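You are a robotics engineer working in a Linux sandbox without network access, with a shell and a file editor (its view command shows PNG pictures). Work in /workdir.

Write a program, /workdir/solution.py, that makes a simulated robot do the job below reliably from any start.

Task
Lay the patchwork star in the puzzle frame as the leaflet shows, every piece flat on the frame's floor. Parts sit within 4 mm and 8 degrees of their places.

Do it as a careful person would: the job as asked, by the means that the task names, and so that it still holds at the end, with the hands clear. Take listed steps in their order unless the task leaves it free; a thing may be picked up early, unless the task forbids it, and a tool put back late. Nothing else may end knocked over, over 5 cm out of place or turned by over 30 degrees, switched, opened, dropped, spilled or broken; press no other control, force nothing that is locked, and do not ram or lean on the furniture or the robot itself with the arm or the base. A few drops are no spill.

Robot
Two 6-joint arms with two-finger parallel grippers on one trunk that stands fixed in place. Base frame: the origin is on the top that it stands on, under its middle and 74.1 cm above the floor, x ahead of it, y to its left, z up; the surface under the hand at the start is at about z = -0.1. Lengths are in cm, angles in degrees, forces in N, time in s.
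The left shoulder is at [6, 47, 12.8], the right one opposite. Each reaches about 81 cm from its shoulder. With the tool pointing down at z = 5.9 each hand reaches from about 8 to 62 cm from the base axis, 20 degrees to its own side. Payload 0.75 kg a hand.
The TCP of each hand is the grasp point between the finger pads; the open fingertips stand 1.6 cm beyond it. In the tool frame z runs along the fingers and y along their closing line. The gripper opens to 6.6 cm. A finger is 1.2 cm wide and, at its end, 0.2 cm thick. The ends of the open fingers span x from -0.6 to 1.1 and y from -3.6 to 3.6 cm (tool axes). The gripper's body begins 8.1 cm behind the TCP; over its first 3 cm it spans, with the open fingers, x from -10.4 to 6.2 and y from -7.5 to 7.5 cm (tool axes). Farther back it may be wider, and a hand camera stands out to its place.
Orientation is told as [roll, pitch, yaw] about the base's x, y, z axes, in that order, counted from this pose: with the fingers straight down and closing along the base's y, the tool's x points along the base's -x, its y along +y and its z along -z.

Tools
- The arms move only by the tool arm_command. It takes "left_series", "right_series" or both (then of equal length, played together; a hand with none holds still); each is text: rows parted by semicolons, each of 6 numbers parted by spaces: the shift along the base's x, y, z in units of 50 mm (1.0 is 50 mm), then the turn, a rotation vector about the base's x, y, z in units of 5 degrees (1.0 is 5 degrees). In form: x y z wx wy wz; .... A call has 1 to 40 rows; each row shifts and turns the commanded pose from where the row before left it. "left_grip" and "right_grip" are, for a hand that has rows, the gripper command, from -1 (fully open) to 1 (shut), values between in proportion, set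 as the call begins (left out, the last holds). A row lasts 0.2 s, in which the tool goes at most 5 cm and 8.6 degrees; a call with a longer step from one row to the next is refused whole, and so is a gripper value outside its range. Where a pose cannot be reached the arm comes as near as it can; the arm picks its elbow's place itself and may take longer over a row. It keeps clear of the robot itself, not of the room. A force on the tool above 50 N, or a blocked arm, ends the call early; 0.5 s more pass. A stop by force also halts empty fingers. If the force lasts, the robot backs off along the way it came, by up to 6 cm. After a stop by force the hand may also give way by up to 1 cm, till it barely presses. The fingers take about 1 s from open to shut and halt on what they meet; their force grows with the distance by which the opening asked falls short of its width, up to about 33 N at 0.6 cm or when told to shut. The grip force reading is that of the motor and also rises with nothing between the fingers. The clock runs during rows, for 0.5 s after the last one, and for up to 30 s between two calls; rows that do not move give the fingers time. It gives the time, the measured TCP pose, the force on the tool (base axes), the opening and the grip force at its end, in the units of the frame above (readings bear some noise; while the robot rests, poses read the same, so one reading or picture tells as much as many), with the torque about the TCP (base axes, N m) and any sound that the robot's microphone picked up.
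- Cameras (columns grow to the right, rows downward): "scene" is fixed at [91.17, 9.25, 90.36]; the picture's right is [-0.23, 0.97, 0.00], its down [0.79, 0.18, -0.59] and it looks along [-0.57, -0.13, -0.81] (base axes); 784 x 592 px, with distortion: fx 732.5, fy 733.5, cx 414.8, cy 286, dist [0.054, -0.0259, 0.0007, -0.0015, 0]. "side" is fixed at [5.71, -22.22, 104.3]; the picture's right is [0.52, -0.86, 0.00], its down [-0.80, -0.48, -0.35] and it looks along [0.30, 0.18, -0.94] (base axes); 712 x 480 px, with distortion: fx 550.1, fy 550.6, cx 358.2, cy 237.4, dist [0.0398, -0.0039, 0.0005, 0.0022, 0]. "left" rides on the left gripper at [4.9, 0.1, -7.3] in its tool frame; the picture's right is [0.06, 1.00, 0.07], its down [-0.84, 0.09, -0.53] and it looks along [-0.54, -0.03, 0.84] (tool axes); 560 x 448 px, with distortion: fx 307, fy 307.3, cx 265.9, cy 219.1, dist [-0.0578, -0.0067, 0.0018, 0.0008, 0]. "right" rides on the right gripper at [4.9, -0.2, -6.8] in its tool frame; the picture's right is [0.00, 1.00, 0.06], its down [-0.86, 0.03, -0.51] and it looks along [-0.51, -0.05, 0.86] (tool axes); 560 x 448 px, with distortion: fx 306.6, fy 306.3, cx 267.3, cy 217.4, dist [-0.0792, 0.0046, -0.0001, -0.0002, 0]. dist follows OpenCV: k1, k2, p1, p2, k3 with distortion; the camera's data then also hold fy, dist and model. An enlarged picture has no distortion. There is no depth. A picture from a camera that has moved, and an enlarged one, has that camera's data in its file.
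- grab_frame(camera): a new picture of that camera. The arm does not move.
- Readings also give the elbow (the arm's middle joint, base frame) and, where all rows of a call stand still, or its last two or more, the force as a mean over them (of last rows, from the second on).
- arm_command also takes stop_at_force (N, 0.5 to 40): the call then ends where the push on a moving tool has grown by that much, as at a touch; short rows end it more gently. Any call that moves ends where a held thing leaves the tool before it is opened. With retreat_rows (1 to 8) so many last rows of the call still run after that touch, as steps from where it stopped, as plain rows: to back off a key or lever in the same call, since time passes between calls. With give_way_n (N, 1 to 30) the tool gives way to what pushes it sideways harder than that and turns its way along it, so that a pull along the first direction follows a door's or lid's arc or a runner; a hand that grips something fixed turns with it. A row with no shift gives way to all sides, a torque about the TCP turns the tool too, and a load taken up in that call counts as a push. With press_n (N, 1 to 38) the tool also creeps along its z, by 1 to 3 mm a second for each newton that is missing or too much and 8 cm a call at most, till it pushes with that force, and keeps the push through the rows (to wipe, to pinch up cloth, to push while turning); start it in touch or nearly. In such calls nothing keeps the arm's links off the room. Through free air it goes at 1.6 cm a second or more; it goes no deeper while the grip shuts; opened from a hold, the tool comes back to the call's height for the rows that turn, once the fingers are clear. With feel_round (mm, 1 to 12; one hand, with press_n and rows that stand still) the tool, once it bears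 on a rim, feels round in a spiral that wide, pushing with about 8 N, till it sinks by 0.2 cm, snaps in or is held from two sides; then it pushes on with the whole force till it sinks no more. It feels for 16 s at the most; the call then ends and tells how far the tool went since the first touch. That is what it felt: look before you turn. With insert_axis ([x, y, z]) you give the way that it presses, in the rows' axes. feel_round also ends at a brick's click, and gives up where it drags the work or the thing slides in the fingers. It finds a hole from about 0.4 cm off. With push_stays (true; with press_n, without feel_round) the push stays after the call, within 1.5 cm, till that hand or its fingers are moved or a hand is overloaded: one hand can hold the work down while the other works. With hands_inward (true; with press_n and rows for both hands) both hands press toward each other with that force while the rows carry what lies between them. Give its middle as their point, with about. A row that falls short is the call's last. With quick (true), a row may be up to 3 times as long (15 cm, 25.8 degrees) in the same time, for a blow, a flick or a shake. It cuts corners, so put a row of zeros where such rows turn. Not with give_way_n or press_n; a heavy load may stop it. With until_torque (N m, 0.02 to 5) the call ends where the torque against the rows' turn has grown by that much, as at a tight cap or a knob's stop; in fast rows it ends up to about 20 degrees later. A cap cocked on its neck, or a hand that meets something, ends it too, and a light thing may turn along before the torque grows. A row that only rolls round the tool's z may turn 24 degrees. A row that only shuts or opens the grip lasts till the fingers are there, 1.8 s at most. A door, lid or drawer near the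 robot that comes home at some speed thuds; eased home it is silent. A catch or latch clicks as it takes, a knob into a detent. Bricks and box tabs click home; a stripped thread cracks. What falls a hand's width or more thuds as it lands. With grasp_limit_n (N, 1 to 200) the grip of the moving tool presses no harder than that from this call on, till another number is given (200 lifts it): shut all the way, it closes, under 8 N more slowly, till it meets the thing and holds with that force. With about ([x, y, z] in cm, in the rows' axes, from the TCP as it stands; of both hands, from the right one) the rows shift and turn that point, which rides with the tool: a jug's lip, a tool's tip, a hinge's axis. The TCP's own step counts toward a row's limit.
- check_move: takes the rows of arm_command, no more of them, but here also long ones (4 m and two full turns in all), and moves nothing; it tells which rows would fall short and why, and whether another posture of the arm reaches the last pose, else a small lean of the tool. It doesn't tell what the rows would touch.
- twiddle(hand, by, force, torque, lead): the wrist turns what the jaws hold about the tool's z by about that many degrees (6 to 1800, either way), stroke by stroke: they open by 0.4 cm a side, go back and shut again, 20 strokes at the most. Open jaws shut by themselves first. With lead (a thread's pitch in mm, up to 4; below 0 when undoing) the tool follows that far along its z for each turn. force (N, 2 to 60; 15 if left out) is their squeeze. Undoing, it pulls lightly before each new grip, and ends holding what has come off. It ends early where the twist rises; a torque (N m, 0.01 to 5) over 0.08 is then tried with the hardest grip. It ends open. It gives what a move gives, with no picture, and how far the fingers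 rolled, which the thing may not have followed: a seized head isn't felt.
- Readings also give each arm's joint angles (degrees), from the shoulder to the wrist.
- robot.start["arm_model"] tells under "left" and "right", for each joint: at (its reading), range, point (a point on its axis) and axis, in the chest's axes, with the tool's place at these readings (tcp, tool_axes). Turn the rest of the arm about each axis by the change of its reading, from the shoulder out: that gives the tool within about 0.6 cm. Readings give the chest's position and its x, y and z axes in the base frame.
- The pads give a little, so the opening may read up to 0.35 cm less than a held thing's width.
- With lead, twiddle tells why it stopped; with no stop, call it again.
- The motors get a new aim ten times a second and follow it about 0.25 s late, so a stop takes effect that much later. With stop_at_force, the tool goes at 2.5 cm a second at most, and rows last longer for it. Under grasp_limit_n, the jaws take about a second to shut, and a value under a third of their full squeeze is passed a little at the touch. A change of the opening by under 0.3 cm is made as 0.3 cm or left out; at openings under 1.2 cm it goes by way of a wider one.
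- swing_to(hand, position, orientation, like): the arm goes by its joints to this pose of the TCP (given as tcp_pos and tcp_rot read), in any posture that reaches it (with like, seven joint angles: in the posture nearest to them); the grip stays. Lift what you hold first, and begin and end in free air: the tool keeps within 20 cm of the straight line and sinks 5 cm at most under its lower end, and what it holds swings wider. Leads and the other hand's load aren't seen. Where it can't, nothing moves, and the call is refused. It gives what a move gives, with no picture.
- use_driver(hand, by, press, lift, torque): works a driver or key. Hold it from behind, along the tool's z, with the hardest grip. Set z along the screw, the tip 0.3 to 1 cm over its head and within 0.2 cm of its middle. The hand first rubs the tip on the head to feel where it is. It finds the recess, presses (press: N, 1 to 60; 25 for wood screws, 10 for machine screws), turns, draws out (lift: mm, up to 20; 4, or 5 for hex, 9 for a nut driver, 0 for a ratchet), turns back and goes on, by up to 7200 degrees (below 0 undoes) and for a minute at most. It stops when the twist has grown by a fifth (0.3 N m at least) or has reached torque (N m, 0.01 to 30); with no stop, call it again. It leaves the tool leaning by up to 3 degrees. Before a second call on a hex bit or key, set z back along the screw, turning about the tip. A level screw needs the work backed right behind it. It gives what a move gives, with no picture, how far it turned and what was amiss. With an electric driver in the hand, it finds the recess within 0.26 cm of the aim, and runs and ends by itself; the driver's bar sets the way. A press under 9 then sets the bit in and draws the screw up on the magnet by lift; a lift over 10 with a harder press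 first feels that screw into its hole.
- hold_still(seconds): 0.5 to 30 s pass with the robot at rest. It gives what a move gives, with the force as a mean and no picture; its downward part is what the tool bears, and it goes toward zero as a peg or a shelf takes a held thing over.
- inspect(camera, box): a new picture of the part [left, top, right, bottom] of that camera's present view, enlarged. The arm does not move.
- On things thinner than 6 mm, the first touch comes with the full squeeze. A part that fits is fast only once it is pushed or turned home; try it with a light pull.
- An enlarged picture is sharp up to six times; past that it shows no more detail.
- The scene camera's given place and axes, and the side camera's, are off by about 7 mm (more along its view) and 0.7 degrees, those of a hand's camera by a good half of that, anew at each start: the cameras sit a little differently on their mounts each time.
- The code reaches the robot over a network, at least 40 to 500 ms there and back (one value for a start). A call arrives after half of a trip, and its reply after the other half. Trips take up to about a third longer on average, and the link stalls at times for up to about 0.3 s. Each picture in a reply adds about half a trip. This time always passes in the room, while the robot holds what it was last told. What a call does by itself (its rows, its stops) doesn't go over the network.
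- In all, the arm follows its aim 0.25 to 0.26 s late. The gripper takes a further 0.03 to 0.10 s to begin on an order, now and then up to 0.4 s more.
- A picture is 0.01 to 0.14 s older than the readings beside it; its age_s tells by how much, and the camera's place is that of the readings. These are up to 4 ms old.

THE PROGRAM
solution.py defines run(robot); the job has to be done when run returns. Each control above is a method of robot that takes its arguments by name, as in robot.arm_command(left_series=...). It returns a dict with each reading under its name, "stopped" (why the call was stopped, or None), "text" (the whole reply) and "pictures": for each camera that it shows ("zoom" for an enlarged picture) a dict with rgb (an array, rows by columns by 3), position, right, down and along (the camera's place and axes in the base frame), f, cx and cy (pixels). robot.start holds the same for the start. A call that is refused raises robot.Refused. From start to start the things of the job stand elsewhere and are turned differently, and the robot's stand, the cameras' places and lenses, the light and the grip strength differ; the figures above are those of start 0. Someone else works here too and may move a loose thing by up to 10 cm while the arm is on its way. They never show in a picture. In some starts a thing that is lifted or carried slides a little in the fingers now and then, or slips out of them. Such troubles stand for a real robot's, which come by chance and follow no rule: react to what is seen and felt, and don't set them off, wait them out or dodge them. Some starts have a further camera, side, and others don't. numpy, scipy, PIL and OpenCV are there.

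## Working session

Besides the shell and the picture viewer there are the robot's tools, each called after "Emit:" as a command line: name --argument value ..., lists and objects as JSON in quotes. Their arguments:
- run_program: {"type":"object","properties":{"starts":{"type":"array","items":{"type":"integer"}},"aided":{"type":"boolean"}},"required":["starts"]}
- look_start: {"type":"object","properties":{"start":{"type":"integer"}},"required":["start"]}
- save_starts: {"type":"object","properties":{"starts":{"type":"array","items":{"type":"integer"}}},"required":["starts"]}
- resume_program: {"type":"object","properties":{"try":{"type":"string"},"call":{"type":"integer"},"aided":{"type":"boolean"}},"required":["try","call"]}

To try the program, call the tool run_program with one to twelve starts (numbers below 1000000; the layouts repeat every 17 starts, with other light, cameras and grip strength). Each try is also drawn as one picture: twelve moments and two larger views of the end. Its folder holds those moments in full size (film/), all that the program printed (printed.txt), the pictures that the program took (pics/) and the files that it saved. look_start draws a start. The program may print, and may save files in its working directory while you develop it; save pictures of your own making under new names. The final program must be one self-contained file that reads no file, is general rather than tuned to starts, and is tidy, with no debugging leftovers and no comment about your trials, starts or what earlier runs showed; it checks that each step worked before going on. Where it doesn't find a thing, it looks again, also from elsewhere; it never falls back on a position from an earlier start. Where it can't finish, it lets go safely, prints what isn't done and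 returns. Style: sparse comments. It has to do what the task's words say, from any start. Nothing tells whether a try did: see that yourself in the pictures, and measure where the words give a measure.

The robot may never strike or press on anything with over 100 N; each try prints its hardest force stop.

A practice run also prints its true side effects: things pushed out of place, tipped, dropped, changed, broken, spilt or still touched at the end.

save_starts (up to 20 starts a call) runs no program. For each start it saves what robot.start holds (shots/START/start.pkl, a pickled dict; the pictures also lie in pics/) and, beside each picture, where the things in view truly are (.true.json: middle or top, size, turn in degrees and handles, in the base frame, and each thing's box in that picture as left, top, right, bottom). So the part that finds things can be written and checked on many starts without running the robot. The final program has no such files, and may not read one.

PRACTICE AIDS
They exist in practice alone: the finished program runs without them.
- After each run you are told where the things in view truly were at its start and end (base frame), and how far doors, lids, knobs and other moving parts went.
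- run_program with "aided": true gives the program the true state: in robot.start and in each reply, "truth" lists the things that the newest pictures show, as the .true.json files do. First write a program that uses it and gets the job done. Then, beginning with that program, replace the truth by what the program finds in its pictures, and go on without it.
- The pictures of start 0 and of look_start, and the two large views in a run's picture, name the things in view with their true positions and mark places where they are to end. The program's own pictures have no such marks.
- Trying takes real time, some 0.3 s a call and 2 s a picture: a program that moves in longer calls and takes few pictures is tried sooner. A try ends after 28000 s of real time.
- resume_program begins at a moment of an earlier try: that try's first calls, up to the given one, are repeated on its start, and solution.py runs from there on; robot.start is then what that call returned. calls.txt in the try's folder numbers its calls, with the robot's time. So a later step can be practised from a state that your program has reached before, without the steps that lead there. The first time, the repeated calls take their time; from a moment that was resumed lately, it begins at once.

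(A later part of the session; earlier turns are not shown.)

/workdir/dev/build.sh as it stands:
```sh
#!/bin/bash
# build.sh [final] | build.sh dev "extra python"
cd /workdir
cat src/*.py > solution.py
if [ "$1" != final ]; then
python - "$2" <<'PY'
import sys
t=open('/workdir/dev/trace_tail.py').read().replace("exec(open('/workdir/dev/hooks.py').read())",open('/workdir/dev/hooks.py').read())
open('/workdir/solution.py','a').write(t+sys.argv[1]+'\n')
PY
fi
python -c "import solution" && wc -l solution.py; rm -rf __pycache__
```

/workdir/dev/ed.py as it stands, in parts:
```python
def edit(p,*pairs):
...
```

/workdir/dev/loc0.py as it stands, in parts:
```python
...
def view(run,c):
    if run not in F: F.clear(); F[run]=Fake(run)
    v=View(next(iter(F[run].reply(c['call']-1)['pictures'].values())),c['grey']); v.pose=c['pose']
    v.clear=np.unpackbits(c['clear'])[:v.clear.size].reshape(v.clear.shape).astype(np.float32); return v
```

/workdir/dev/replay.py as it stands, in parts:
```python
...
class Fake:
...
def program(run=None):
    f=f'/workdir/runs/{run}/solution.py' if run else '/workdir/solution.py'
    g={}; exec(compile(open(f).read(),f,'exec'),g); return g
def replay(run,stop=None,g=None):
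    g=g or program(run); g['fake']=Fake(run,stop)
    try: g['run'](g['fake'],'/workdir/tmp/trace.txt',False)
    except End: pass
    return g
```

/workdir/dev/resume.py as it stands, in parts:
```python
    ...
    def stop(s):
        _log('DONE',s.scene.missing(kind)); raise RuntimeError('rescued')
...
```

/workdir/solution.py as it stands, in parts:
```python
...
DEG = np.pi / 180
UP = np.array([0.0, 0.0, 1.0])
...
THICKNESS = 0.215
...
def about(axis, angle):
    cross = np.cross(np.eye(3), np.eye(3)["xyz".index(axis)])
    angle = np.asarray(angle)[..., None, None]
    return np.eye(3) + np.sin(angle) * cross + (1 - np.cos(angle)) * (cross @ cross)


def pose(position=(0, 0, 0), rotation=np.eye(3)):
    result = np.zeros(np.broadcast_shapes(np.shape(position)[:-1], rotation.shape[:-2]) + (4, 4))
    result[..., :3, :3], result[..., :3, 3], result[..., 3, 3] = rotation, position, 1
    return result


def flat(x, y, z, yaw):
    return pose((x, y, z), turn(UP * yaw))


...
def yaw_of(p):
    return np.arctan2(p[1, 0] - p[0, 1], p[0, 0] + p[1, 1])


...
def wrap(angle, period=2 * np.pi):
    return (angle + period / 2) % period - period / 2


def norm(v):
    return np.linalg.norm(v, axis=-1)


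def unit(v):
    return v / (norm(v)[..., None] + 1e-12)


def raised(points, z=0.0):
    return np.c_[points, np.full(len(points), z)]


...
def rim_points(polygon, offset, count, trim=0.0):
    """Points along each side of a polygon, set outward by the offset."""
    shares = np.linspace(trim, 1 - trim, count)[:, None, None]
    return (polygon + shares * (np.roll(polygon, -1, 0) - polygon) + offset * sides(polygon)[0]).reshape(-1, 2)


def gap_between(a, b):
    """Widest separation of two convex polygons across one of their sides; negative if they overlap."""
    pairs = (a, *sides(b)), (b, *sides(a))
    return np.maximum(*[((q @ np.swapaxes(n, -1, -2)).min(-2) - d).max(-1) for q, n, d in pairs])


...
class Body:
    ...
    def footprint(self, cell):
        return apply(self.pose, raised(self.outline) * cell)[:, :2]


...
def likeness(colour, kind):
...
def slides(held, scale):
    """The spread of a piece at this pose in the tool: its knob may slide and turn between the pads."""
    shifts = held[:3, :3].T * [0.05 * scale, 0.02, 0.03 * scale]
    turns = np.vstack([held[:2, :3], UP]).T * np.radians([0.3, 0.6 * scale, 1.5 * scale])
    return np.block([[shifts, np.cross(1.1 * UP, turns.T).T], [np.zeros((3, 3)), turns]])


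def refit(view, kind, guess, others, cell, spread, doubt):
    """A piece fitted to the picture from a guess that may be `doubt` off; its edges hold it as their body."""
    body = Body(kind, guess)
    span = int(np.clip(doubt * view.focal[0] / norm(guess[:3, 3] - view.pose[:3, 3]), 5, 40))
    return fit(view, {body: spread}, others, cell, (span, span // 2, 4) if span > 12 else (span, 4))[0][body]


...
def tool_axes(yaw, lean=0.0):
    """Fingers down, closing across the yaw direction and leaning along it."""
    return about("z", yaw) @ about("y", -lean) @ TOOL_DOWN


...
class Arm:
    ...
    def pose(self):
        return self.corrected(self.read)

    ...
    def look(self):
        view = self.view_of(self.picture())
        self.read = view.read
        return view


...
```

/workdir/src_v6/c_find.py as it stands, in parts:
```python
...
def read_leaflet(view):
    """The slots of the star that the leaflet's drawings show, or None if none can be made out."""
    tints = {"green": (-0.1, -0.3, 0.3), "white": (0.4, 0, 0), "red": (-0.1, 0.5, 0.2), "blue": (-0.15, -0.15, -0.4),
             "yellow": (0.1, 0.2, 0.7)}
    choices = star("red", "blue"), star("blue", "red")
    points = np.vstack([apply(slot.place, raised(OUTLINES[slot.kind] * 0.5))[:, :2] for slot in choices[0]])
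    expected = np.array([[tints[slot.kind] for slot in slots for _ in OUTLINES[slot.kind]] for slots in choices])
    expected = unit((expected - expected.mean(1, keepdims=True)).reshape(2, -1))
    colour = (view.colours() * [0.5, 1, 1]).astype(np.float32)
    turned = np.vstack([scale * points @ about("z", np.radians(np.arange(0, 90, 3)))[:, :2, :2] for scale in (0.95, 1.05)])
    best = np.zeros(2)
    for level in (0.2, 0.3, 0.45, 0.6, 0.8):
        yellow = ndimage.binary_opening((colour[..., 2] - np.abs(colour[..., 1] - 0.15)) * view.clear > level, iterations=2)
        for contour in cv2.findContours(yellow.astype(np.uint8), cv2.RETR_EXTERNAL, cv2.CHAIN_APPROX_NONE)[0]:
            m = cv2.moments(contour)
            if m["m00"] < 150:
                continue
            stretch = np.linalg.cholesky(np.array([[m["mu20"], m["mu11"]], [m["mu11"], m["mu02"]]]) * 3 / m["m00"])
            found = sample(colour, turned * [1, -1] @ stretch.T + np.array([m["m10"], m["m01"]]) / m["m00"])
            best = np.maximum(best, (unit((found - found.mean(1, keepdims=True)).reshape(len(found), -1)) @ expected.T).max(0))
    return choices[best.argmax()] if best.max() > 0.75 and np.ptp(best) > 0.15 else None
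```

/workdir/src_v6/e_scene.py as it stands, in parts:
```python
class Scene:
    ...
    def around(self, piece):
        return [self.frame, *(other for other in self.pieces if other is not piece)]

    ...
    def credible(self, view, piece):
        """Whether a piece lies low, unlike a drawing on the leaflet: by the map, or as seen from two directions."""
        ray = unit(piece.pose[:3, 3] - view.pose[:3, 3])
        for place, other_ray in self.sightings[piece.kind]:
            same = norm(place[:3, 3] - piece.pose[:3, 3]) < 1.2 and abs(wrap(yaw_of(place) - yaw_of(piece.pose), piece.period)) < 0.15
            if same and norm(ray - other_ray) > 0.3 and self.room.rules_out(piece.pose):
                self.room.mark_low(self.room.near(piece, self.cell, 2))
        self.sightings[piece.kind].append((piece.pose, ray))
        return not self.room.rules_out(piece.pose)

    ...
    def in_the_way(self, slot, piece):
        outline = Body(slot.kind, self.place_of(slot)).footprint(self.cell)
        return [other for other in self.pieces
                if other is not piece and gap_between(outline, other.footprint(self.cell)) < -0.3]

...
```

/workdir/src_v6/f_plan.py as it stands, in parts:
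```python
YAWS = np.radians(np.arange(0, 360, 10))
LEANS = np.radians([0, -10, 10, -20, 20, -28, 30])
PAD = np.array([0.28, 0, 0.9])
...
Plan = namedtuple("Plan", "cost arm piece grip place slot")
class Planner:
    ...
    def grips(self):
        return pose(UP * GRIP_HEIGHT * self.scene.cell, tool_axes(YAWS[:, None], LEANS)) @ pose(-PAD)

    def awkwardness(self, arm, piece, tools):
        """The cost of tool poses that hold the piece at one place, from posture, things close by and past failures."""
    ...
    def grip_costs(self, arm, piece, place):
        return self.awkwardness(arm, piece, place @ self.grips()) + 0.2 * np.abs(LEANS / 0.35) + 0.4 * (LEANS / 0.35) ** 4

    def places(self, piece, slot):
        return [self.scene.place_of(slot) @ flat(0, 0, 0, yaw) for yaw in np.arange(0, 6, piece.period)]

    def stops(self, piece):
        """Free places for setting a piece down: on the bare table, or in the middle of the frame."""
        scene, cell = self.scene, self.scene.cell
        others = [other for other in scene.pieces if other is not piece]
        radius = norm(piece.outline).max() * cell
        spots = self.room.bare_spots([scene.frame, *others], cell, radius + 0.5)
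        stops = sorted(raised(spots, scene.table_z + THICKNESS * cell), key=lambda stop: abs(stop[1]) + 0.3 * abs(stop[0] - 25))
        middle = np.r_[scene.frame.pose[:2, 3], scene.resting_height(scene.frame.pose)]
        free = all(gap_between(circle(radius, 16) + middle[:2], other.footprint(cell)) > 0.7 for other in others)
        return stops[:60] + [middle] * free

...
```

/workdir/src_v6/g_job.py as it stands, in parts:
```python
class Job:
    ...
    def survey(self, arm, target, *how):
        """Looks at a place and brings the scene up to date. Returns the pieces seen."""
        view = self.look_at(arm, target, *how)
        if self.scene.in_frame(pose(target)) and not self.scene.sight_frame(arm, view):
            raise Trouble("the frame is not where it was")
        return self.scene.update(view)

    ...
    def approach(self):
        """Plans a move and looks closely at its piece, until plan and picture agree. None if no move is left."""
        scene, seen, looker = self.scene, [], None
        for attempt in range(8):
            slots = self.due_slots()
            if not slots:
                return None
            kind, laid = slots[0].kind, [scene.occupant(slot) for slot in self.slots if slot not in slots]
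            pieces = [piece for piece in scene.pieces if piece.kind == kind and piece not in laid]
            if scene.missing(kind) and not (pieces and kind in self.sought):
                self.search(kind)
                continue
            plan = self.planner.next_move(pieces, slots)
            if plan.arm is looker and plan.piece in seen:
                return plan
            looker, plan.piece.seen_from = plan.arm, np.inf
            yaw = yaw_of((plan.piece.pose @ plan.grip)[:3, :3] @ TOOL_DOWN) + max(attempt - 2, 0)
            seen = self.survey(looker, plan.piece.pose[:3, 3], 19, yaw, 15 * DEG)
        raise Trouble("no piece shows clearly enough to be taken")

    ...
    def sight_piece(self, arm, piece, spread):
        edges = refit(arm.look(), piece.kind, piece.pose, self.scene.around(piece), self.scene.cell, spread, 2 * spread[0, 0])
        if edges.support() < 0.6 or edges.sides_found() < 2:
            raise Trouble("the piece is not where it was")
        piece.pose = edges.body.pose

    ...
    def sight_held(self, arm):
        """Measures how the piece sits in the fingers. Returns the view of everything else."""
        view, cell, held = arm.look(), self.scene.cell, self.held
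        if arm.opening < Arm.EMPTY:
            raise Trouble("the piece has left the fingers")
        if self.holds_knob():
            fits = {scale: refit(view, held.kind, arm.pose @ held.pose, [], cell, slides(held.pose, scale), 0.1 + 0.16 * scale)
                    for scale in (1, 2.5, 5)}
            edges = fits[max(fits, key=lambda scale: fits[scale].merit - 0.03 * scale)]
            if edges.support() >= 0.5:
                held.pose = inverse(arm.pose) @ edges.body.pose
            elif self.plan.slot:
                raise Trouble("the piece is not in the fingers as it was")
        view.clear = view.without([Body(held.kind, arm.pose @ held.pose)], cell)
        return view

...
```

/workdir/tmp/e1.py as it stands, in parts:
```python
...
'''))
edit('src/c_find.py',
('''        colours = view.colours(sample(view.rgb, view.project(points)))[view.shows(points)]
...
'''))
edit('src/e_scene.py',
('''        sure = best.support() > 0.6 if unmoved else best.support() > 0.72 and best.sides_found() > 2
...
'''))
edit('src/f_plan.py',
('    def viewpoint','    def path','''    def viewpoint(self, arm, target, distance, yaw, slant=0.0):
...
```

```bash
cd /workdir/dev; cat > e_.py <<'E'
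from ed import edit
edit('src/g_job.py',
("""        scene, seen, looker = self.scene, [], None
""","""        scene, seen = self.scene, {arm: {} for arm in self.arms}
"""),
("""            if plan.arm is looker and plan.piece in seen:
                return plan
            looker, plan.piece.seen_from = plan.arm, np.inf
""","""            if plan.piece in seen[plan.arm]:
                plan.piece.pose = seen[plan.arm][plan.piece]
                return plan
            plan.piece.seen_from = np.inf
"""),
("""            seen = self.survey(looker, plan.piece.pose[:3, 3], 19, yaw, 15 * DEG)
""","""            found = self.survey(plan.arm, plan.piece.pose[:3, 3], 19, yaw, 15 * DEG)
            seen[plan.arm] = {piece: piece.pose for piece in found}
"""),
("""        edges = refit(arm.look(), piece.kind, piece.pose, self.scene.around(piece), self.scene.cell, spread, 2 * spread[0, 0])
""","""        others = self.scene.around(piece)
        edges = refit(arm.look(), piece.kind, piece.pose, others, self.scene.cell, spread, 2 * spread[0, 0])
"""),
("""            fits = {scale: refit(view, held.kind, arm.pose @ held.pose, [], cell, slides(held.pose, scale), 0.1 + 0.16 * scale)
""","""            guess = arm.pose @ held.pose
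            fits = {scale: refit(view, held.kind, guess, [], cell, slides(held.pose, scale), 0.1 + 0.16 * scale)
"""))
edit('src/c_find.py',
("""            best = np.maximum(best, (unit((found - found.mean(1, keepdims=True)).reshape(len(found), -1)) @ expected.T).max(0))
""","""            found = unit((found - found.mean(1, keepdims=True)).reshape(len(found), -1))
            best = np.maximum(best, (found @ expected.T).max(0))
"""))
edit('src/e_scene.py',
("""            same = norm(place[:3, 3] - piece.pose[:3, 3]) < 1.2 and abs(wrap(yaw_of(place) - yaw_of(piece.pose), piece.period)) < 0.15
""","""            same = (norm(place[:3, 3] - piece.pose[:3, 3]) < 1.2
                    and abs(wrap(yaw_of(place) - yaw_of(piece.pose), piece.period)) < 0.15)
"""))
edit('src/f_plan.py',
("""        stops = sorted(raised(spots, scene.table_z + THICKNESS * cell), key=lambda stop: abs(stop[1]) + 0.3 * abs(stop[0] - 25))
""","""        stops = sorted(raised(spots, scene.table_z + THICKNESS * cell),
                       key=lambda stop: abs(stop[1]) + 0.3 * abs(stop[0] - 25))
"""))
E
python e_.py; cd ..; dev/build.sh dev; cd dev; timeout 550 python - <<'E'
from replay import *
g=replay('030_start62',g=program())
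print(g['fake'].i,len(g['fake'].calls))
E
tail -3 ../tmp/trace.txt | cut -c1-200; cd ..; dev/build.sh final; awk 'length>120' solution.py | wc -l
```

```text
1972 solution.py
The star is laid.
813 813
[812 1491s]   frame r  True sup 1.00 n111 sides 3 all 0.99 n713 [ 0.2 -0.  -0.  -0.2  0.   0.1] cell 4.381 (35.57 2.33 1.78 y4 t0.0)
[812 1491s] INSPECT True [0.8, 1.5, 1.3, 1.1, 2.1, 0.8, 1.8, 1.4, 1.3, 1.4, 2.2, 2.2, 1.6, 2.3, 2.0, 2.6, 0.8]
[813 1500s] real 45 cpu 47 pics 147
1864 solution.py
14
```

```bash
cd /workdir; awk 'length>120{print FILENAME": "$0}' src/*.py
```

```text
src/c_find.py:         patterns = (np.where(seen, np.maximum(like, knob), 0.4), inner), (-0.7 * like, rim_points(outline, 0.5, 6, 0.05))
src/c_find.py:         return (np.dstack([face - doubt, likeness(colour, "knob") * (1 - face) - 0.5]) * np.dstack(free)).astype(np.float32)
src/c_find.py:     turned = np.vstack([scale * points @ about("z", np.radians(np.arange(0, 90, 3)))[:, :2, :2] for scale in (0.95, 1.05)])
src/c_find.py:         yellow = ndimage.binary_opening((colour[..., 2] - np.abs(colour[..., 1] - 0.15)) * view.clear > level, iterations=2)
src/e_scene.py:         return np.min([gap_between(outlines, other) for other in walls + [p.footprint(self.cell) for p in self.pieces]], 0)
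src/f_plan.py:         return self.awkwardness(arm, piece, place @ self.grips()) + 0.2 * np.abs(LEANS / 0.35) + 0.4 * (LEANS / 0.35) ** 4
src/f_plan.py:                 way = 0.01 * norm(place[:3, 3] - piece.pose[:3, 3]) + 0.05 * abs(wrap(yaw_of(place) - yaw_of(piece.pose)))
src/f_plan.py:                 plans.append(Plan(cost.min() + way, arm, piece, self.grips().reshape(-1, 4, 4)[cost.argmin()], place, slot))
src/f_plan.py:         laying = {arm: np.min([self.grip_costs(arm, piece, place) for place in self.places(piece, slot)], 0) if slot else 0
src/f_plan.py:                 plans.append(Plan(cost.min() + way + 2, arm, piece, self.grips()[tuple(grip)], flat(*stop, YAWS[yaw]), None))
src/f_plan.py:         tools = pose(pivot + tips[tips[:, 2] > min(1.1, tips[0, 2] - 0.3)], tool_axes(YAWS[:, None])) @ pose(-PAD - 0.7 * UP)
src/f_plan.py:         options = [(0, place, slot) for slot in slots if slot.kind == held.kind and not self.scene.in_the_way(slot, held)
src/g_job.py:         for distance, yaw, slant in ((27, arms[0].yaw / DEG, 0), (27, 90, 25), (27, -90, 25), (19, 0, 20), (19, 180, 20)):
src/g_job.py:         """The open slots of the leaflet's present step, with those whose piece is doubtful or crowds the empty middle."""
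```

```bash
cd /workdir/dev; cat > e_.py <<'E'
from ed import edit
edit('src/c_find.py',
("""        patterns = (np.where(seen, np.maximum(like, knob), 0.4), inner), (-0.7 * like, rim_points(outline, 0.5, 6, 0.05))
""","""        outer = rim_points(outline, 0.5, 6, 0.05)
        patterns = (np.where(seen, np.maximum(like, knob), 0.4), inner), (-0.7 * like, outer)
"""),
("""        return (np.dstack([face - doubt, likeness(colour, "knob") * (1 - face) - 0.5]) * np.dstack(free)).astype(np.float32)
""","""        knob = likeness(colour, "knob") * (1 - face)
        return (np.dstack([face - doubt, knob - 0.5]) * np.dstack(free)).astype(np.float32)
"""),
("""    turned = np.vstack([scale * points @ about("z", np.radians(np.arange(0, 90, 3)))[:, :2, :2] for scale in (0.95, 1.05)])
""","""    turns = about("z", np.radians(np.arange(0, 90, 3)))[:, :2, :2]
    turned = np.vstack([scale * points @ turns for scale in (0.95, 1.05)])
"""),
("""    best = np.zeros(2)
    for level in (0.2, 0.3, 0.45, 0.6, 0.8):
        yellow = ndimage.binary_opening((colour[..., 2] - np.abs(colour[..., 1] - 0.15)) * view.clear > level, iterations=2)
""","""    best, yellowness = np.zeros(2), (colour[..., 2] - np.abs(colour[..., 1] - 0.15)) * view.clear
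    for level in (0.2, 0.3, 0.45, 0.6, 0.8):
        yellow = ndimage.binary_opening(yellowness > level, iterations=2)
"""))
edit('src/e_scene.py',
("""        return np.min([gap_between(outlines, other) for other in walls + [p.footprint(self.cell) for p in self.pieces]], 0)
""","""        neighbours = [piece.footprint(self.cell) for piece in self.pieces]
        return np.min([gap_between(outlines, other) for other in walls + neighbours], 0)
"""))
edit('src/f_plan.py',
("""        return self.awkwardness(arm, piece, place @ self.grips()) + 0.2 * np.abs(LEANS / 0.35) + 0.4 * (LEANS / 0.35) ** 4
""","""        leans = np.abs(LEANS / 0.35)
        return self.awkwardness(arm, piece, place @ self.grips()) + 0.2 * leans + 0.4 * leans ** 4
"""),
("""                way = 0.01 * norm(place[:3, 3] - piece.pose[:3, 3]) + 0.05 * abs(wrap(yaw_of(place) - yaw_of(piece.pose)))
                plans.append(Plan(cost.min() + way, arm, piece, self.grips().reshape(-1, 4, 4)[cost.argmin()], place, slot))
""","""                turning = abs(wrap(yaw_of(place) - yaw_of(piece.pose)))
                way = 0.01 * norm(place[:3, 3] - piece.pose[:3, 3]) + 0.05 * turning
                grip = self.grips().reshape(-1, 4, 4)[cost.argmin()]
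                plans.append(Plan(cost.min() + way, arm, piece, grip, place, slot))
"""),
("""        laying = {arm: np.min([self.grip_costs(arm, piece, place) for place in self.places(piece, slot)], 0) if slot else 0
                  for arm in arms}
""","""        laying = {arm: np.min([self.grip_costs(arm, piece, place) for place in self.places(piece, slot)], 0)
                  if slot else 0 for arm in arms}
"""),
("""                plans.append(Plan(cost.min() + way + 2, arm, piece, self.grips()[tuple(grip)], flat(*stop, YAWS[yaw]), None))
""","""                place = flat(*stop, YAWS[yaw])
                plans.append(Plan(cost.min() + way + 2, arm, piece, self.grips()[tuple(grip)], place, None))
"""),
("""        tools = pose(pivot + tips[tips[:, 2] > min(1.1, tips[0, 2] - 0.3)], tool_axes(YAWS[:, None])) @ pose(-PAD - 0.7 * UP)
""","""        tips = pivot + tips[tips[:, 2] > min(1.1, tips[0, 2] - 0.3)]
        tools = pose(tips, tool_axes(YAWS[:, None])) @ pose(-PAD - 0.7 * UP)
"""),
("""        options = [(0, place, slot) for slot in slots if slot.kind == held.kind and not self.scene.in_the_way(slot, held)
                   for place in self.places(held, slot)]
""","""        slots = [slot for slot in slots if slot.kind == held.kind and not self.scene.in_the_way(slot, held)]
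        options = [(0, place, slot) for slot in slots for place in self.places(held, slot)]
"""))
edit('src/g_job.py',
("""        for distance, yaw, slant in ((27, arms[0].yaw / DEG, 0), (27, 90, 25), (27, -90, 25), (19, 0, 20), (19, 180, 20)):
""","""        views = (27, arms[0].yaw / DEG, 0), (27, 90, 25), (27, -90, 25), (19, 0, 20), (19, 180, 20)
        for distance, yaw, slant in views:
"""),
('''"""The open slots of the leaflet's present step, with those whose piece is doubtful or crowds the empty middle."""''',
 '''"""The open slots of the leaflet's present step, and those whose piece is doubtful or crowds the middle."""'''))
E
python e_.py; cd ..; dev/build.sh dev; cd dev; cat > same.py <<'E'
"""same.py RUN : replays a run with the current build and counts commands that differ from the recorded ones"""
import sys, replay as R
diff=[]
old=R.Fake.__getattr__
def ga(s,name):
    f=old(s,name)
    def g(**kw):
        if s.i<len(s.calls) and s.calls[s.i][1]!=kw: diff.append(s.i+1)
        return f(**kw)
    return g
R.Fake.__getattr__=ga
g=R.replay(sys.argv[1],g=R.program()); print(sys.argv[1],g['fake'].i,len(g['fake'].calls),'differ',len(diff),diff[:5])
E
(timeout 500 python same.py 030_start74 & timeout 500 python same.py 031_start1018; wait); cd ..; dev/build.sh final; awk 'length>120' solution.py | wc -l; rm -rf src_v7; cp -r src src_v7
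```

```text
1982 solution.py
The star is laid.
truth max [2.63 0.46 0.   2.  ]
031_start1018 916 916 differ 4 [783, 784, 860, 886]
The star is laid.
030_start74 830 830 differ 0 []
1874 solution.py
0
```

```bash
cd /workdir; dev/build.sh dev; cd dev; cat > same2.py <<'E'
import sys, numpy as np, replay as R
old=R.Fake.__getattr__
def ga(s,name):
    f=old(s,name)
    def g(**kw):
        if s.i<len(s.calls) and s.calls[s.i][1]!=kw:
            a,b=[np.array(list(map(float,list(k.values())[0].replace(';',' ').split()))) for k in (kw,s.calls[s.i][1])]
            print(sys.argv[2],s.i+1,len(a),len(b),abs(a-b).max() if len(a)==len(b) else '')
        return f(**kw)
    return g
R.Fake.__getattr__=ga
g=R.replay(sys.argv[1],g=R.program() if sys.argv[2]=='new' else None)
E
(timeout 500 python same2.py 031_start1018 new & timeout 500 python same2.py 031_start1018 old; wait); cd ..; dev/build.sh final
```

```text
1982 solution.py
new 783 12 12 0.0
new 784 12 12 0.0
new 860 12 12 0.0
new 886 18 18 0.0
The star is laid.
truth max [2.63 0.46 0.   2.  ]
old 783 12 12 0.0
old 784 12 12 0.0
old 860 12 12 0.0
old 886 18 18 0.0
The star is laid.
truth max [2.63 0.46 0.   2.  ]
1874 solution.py
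```

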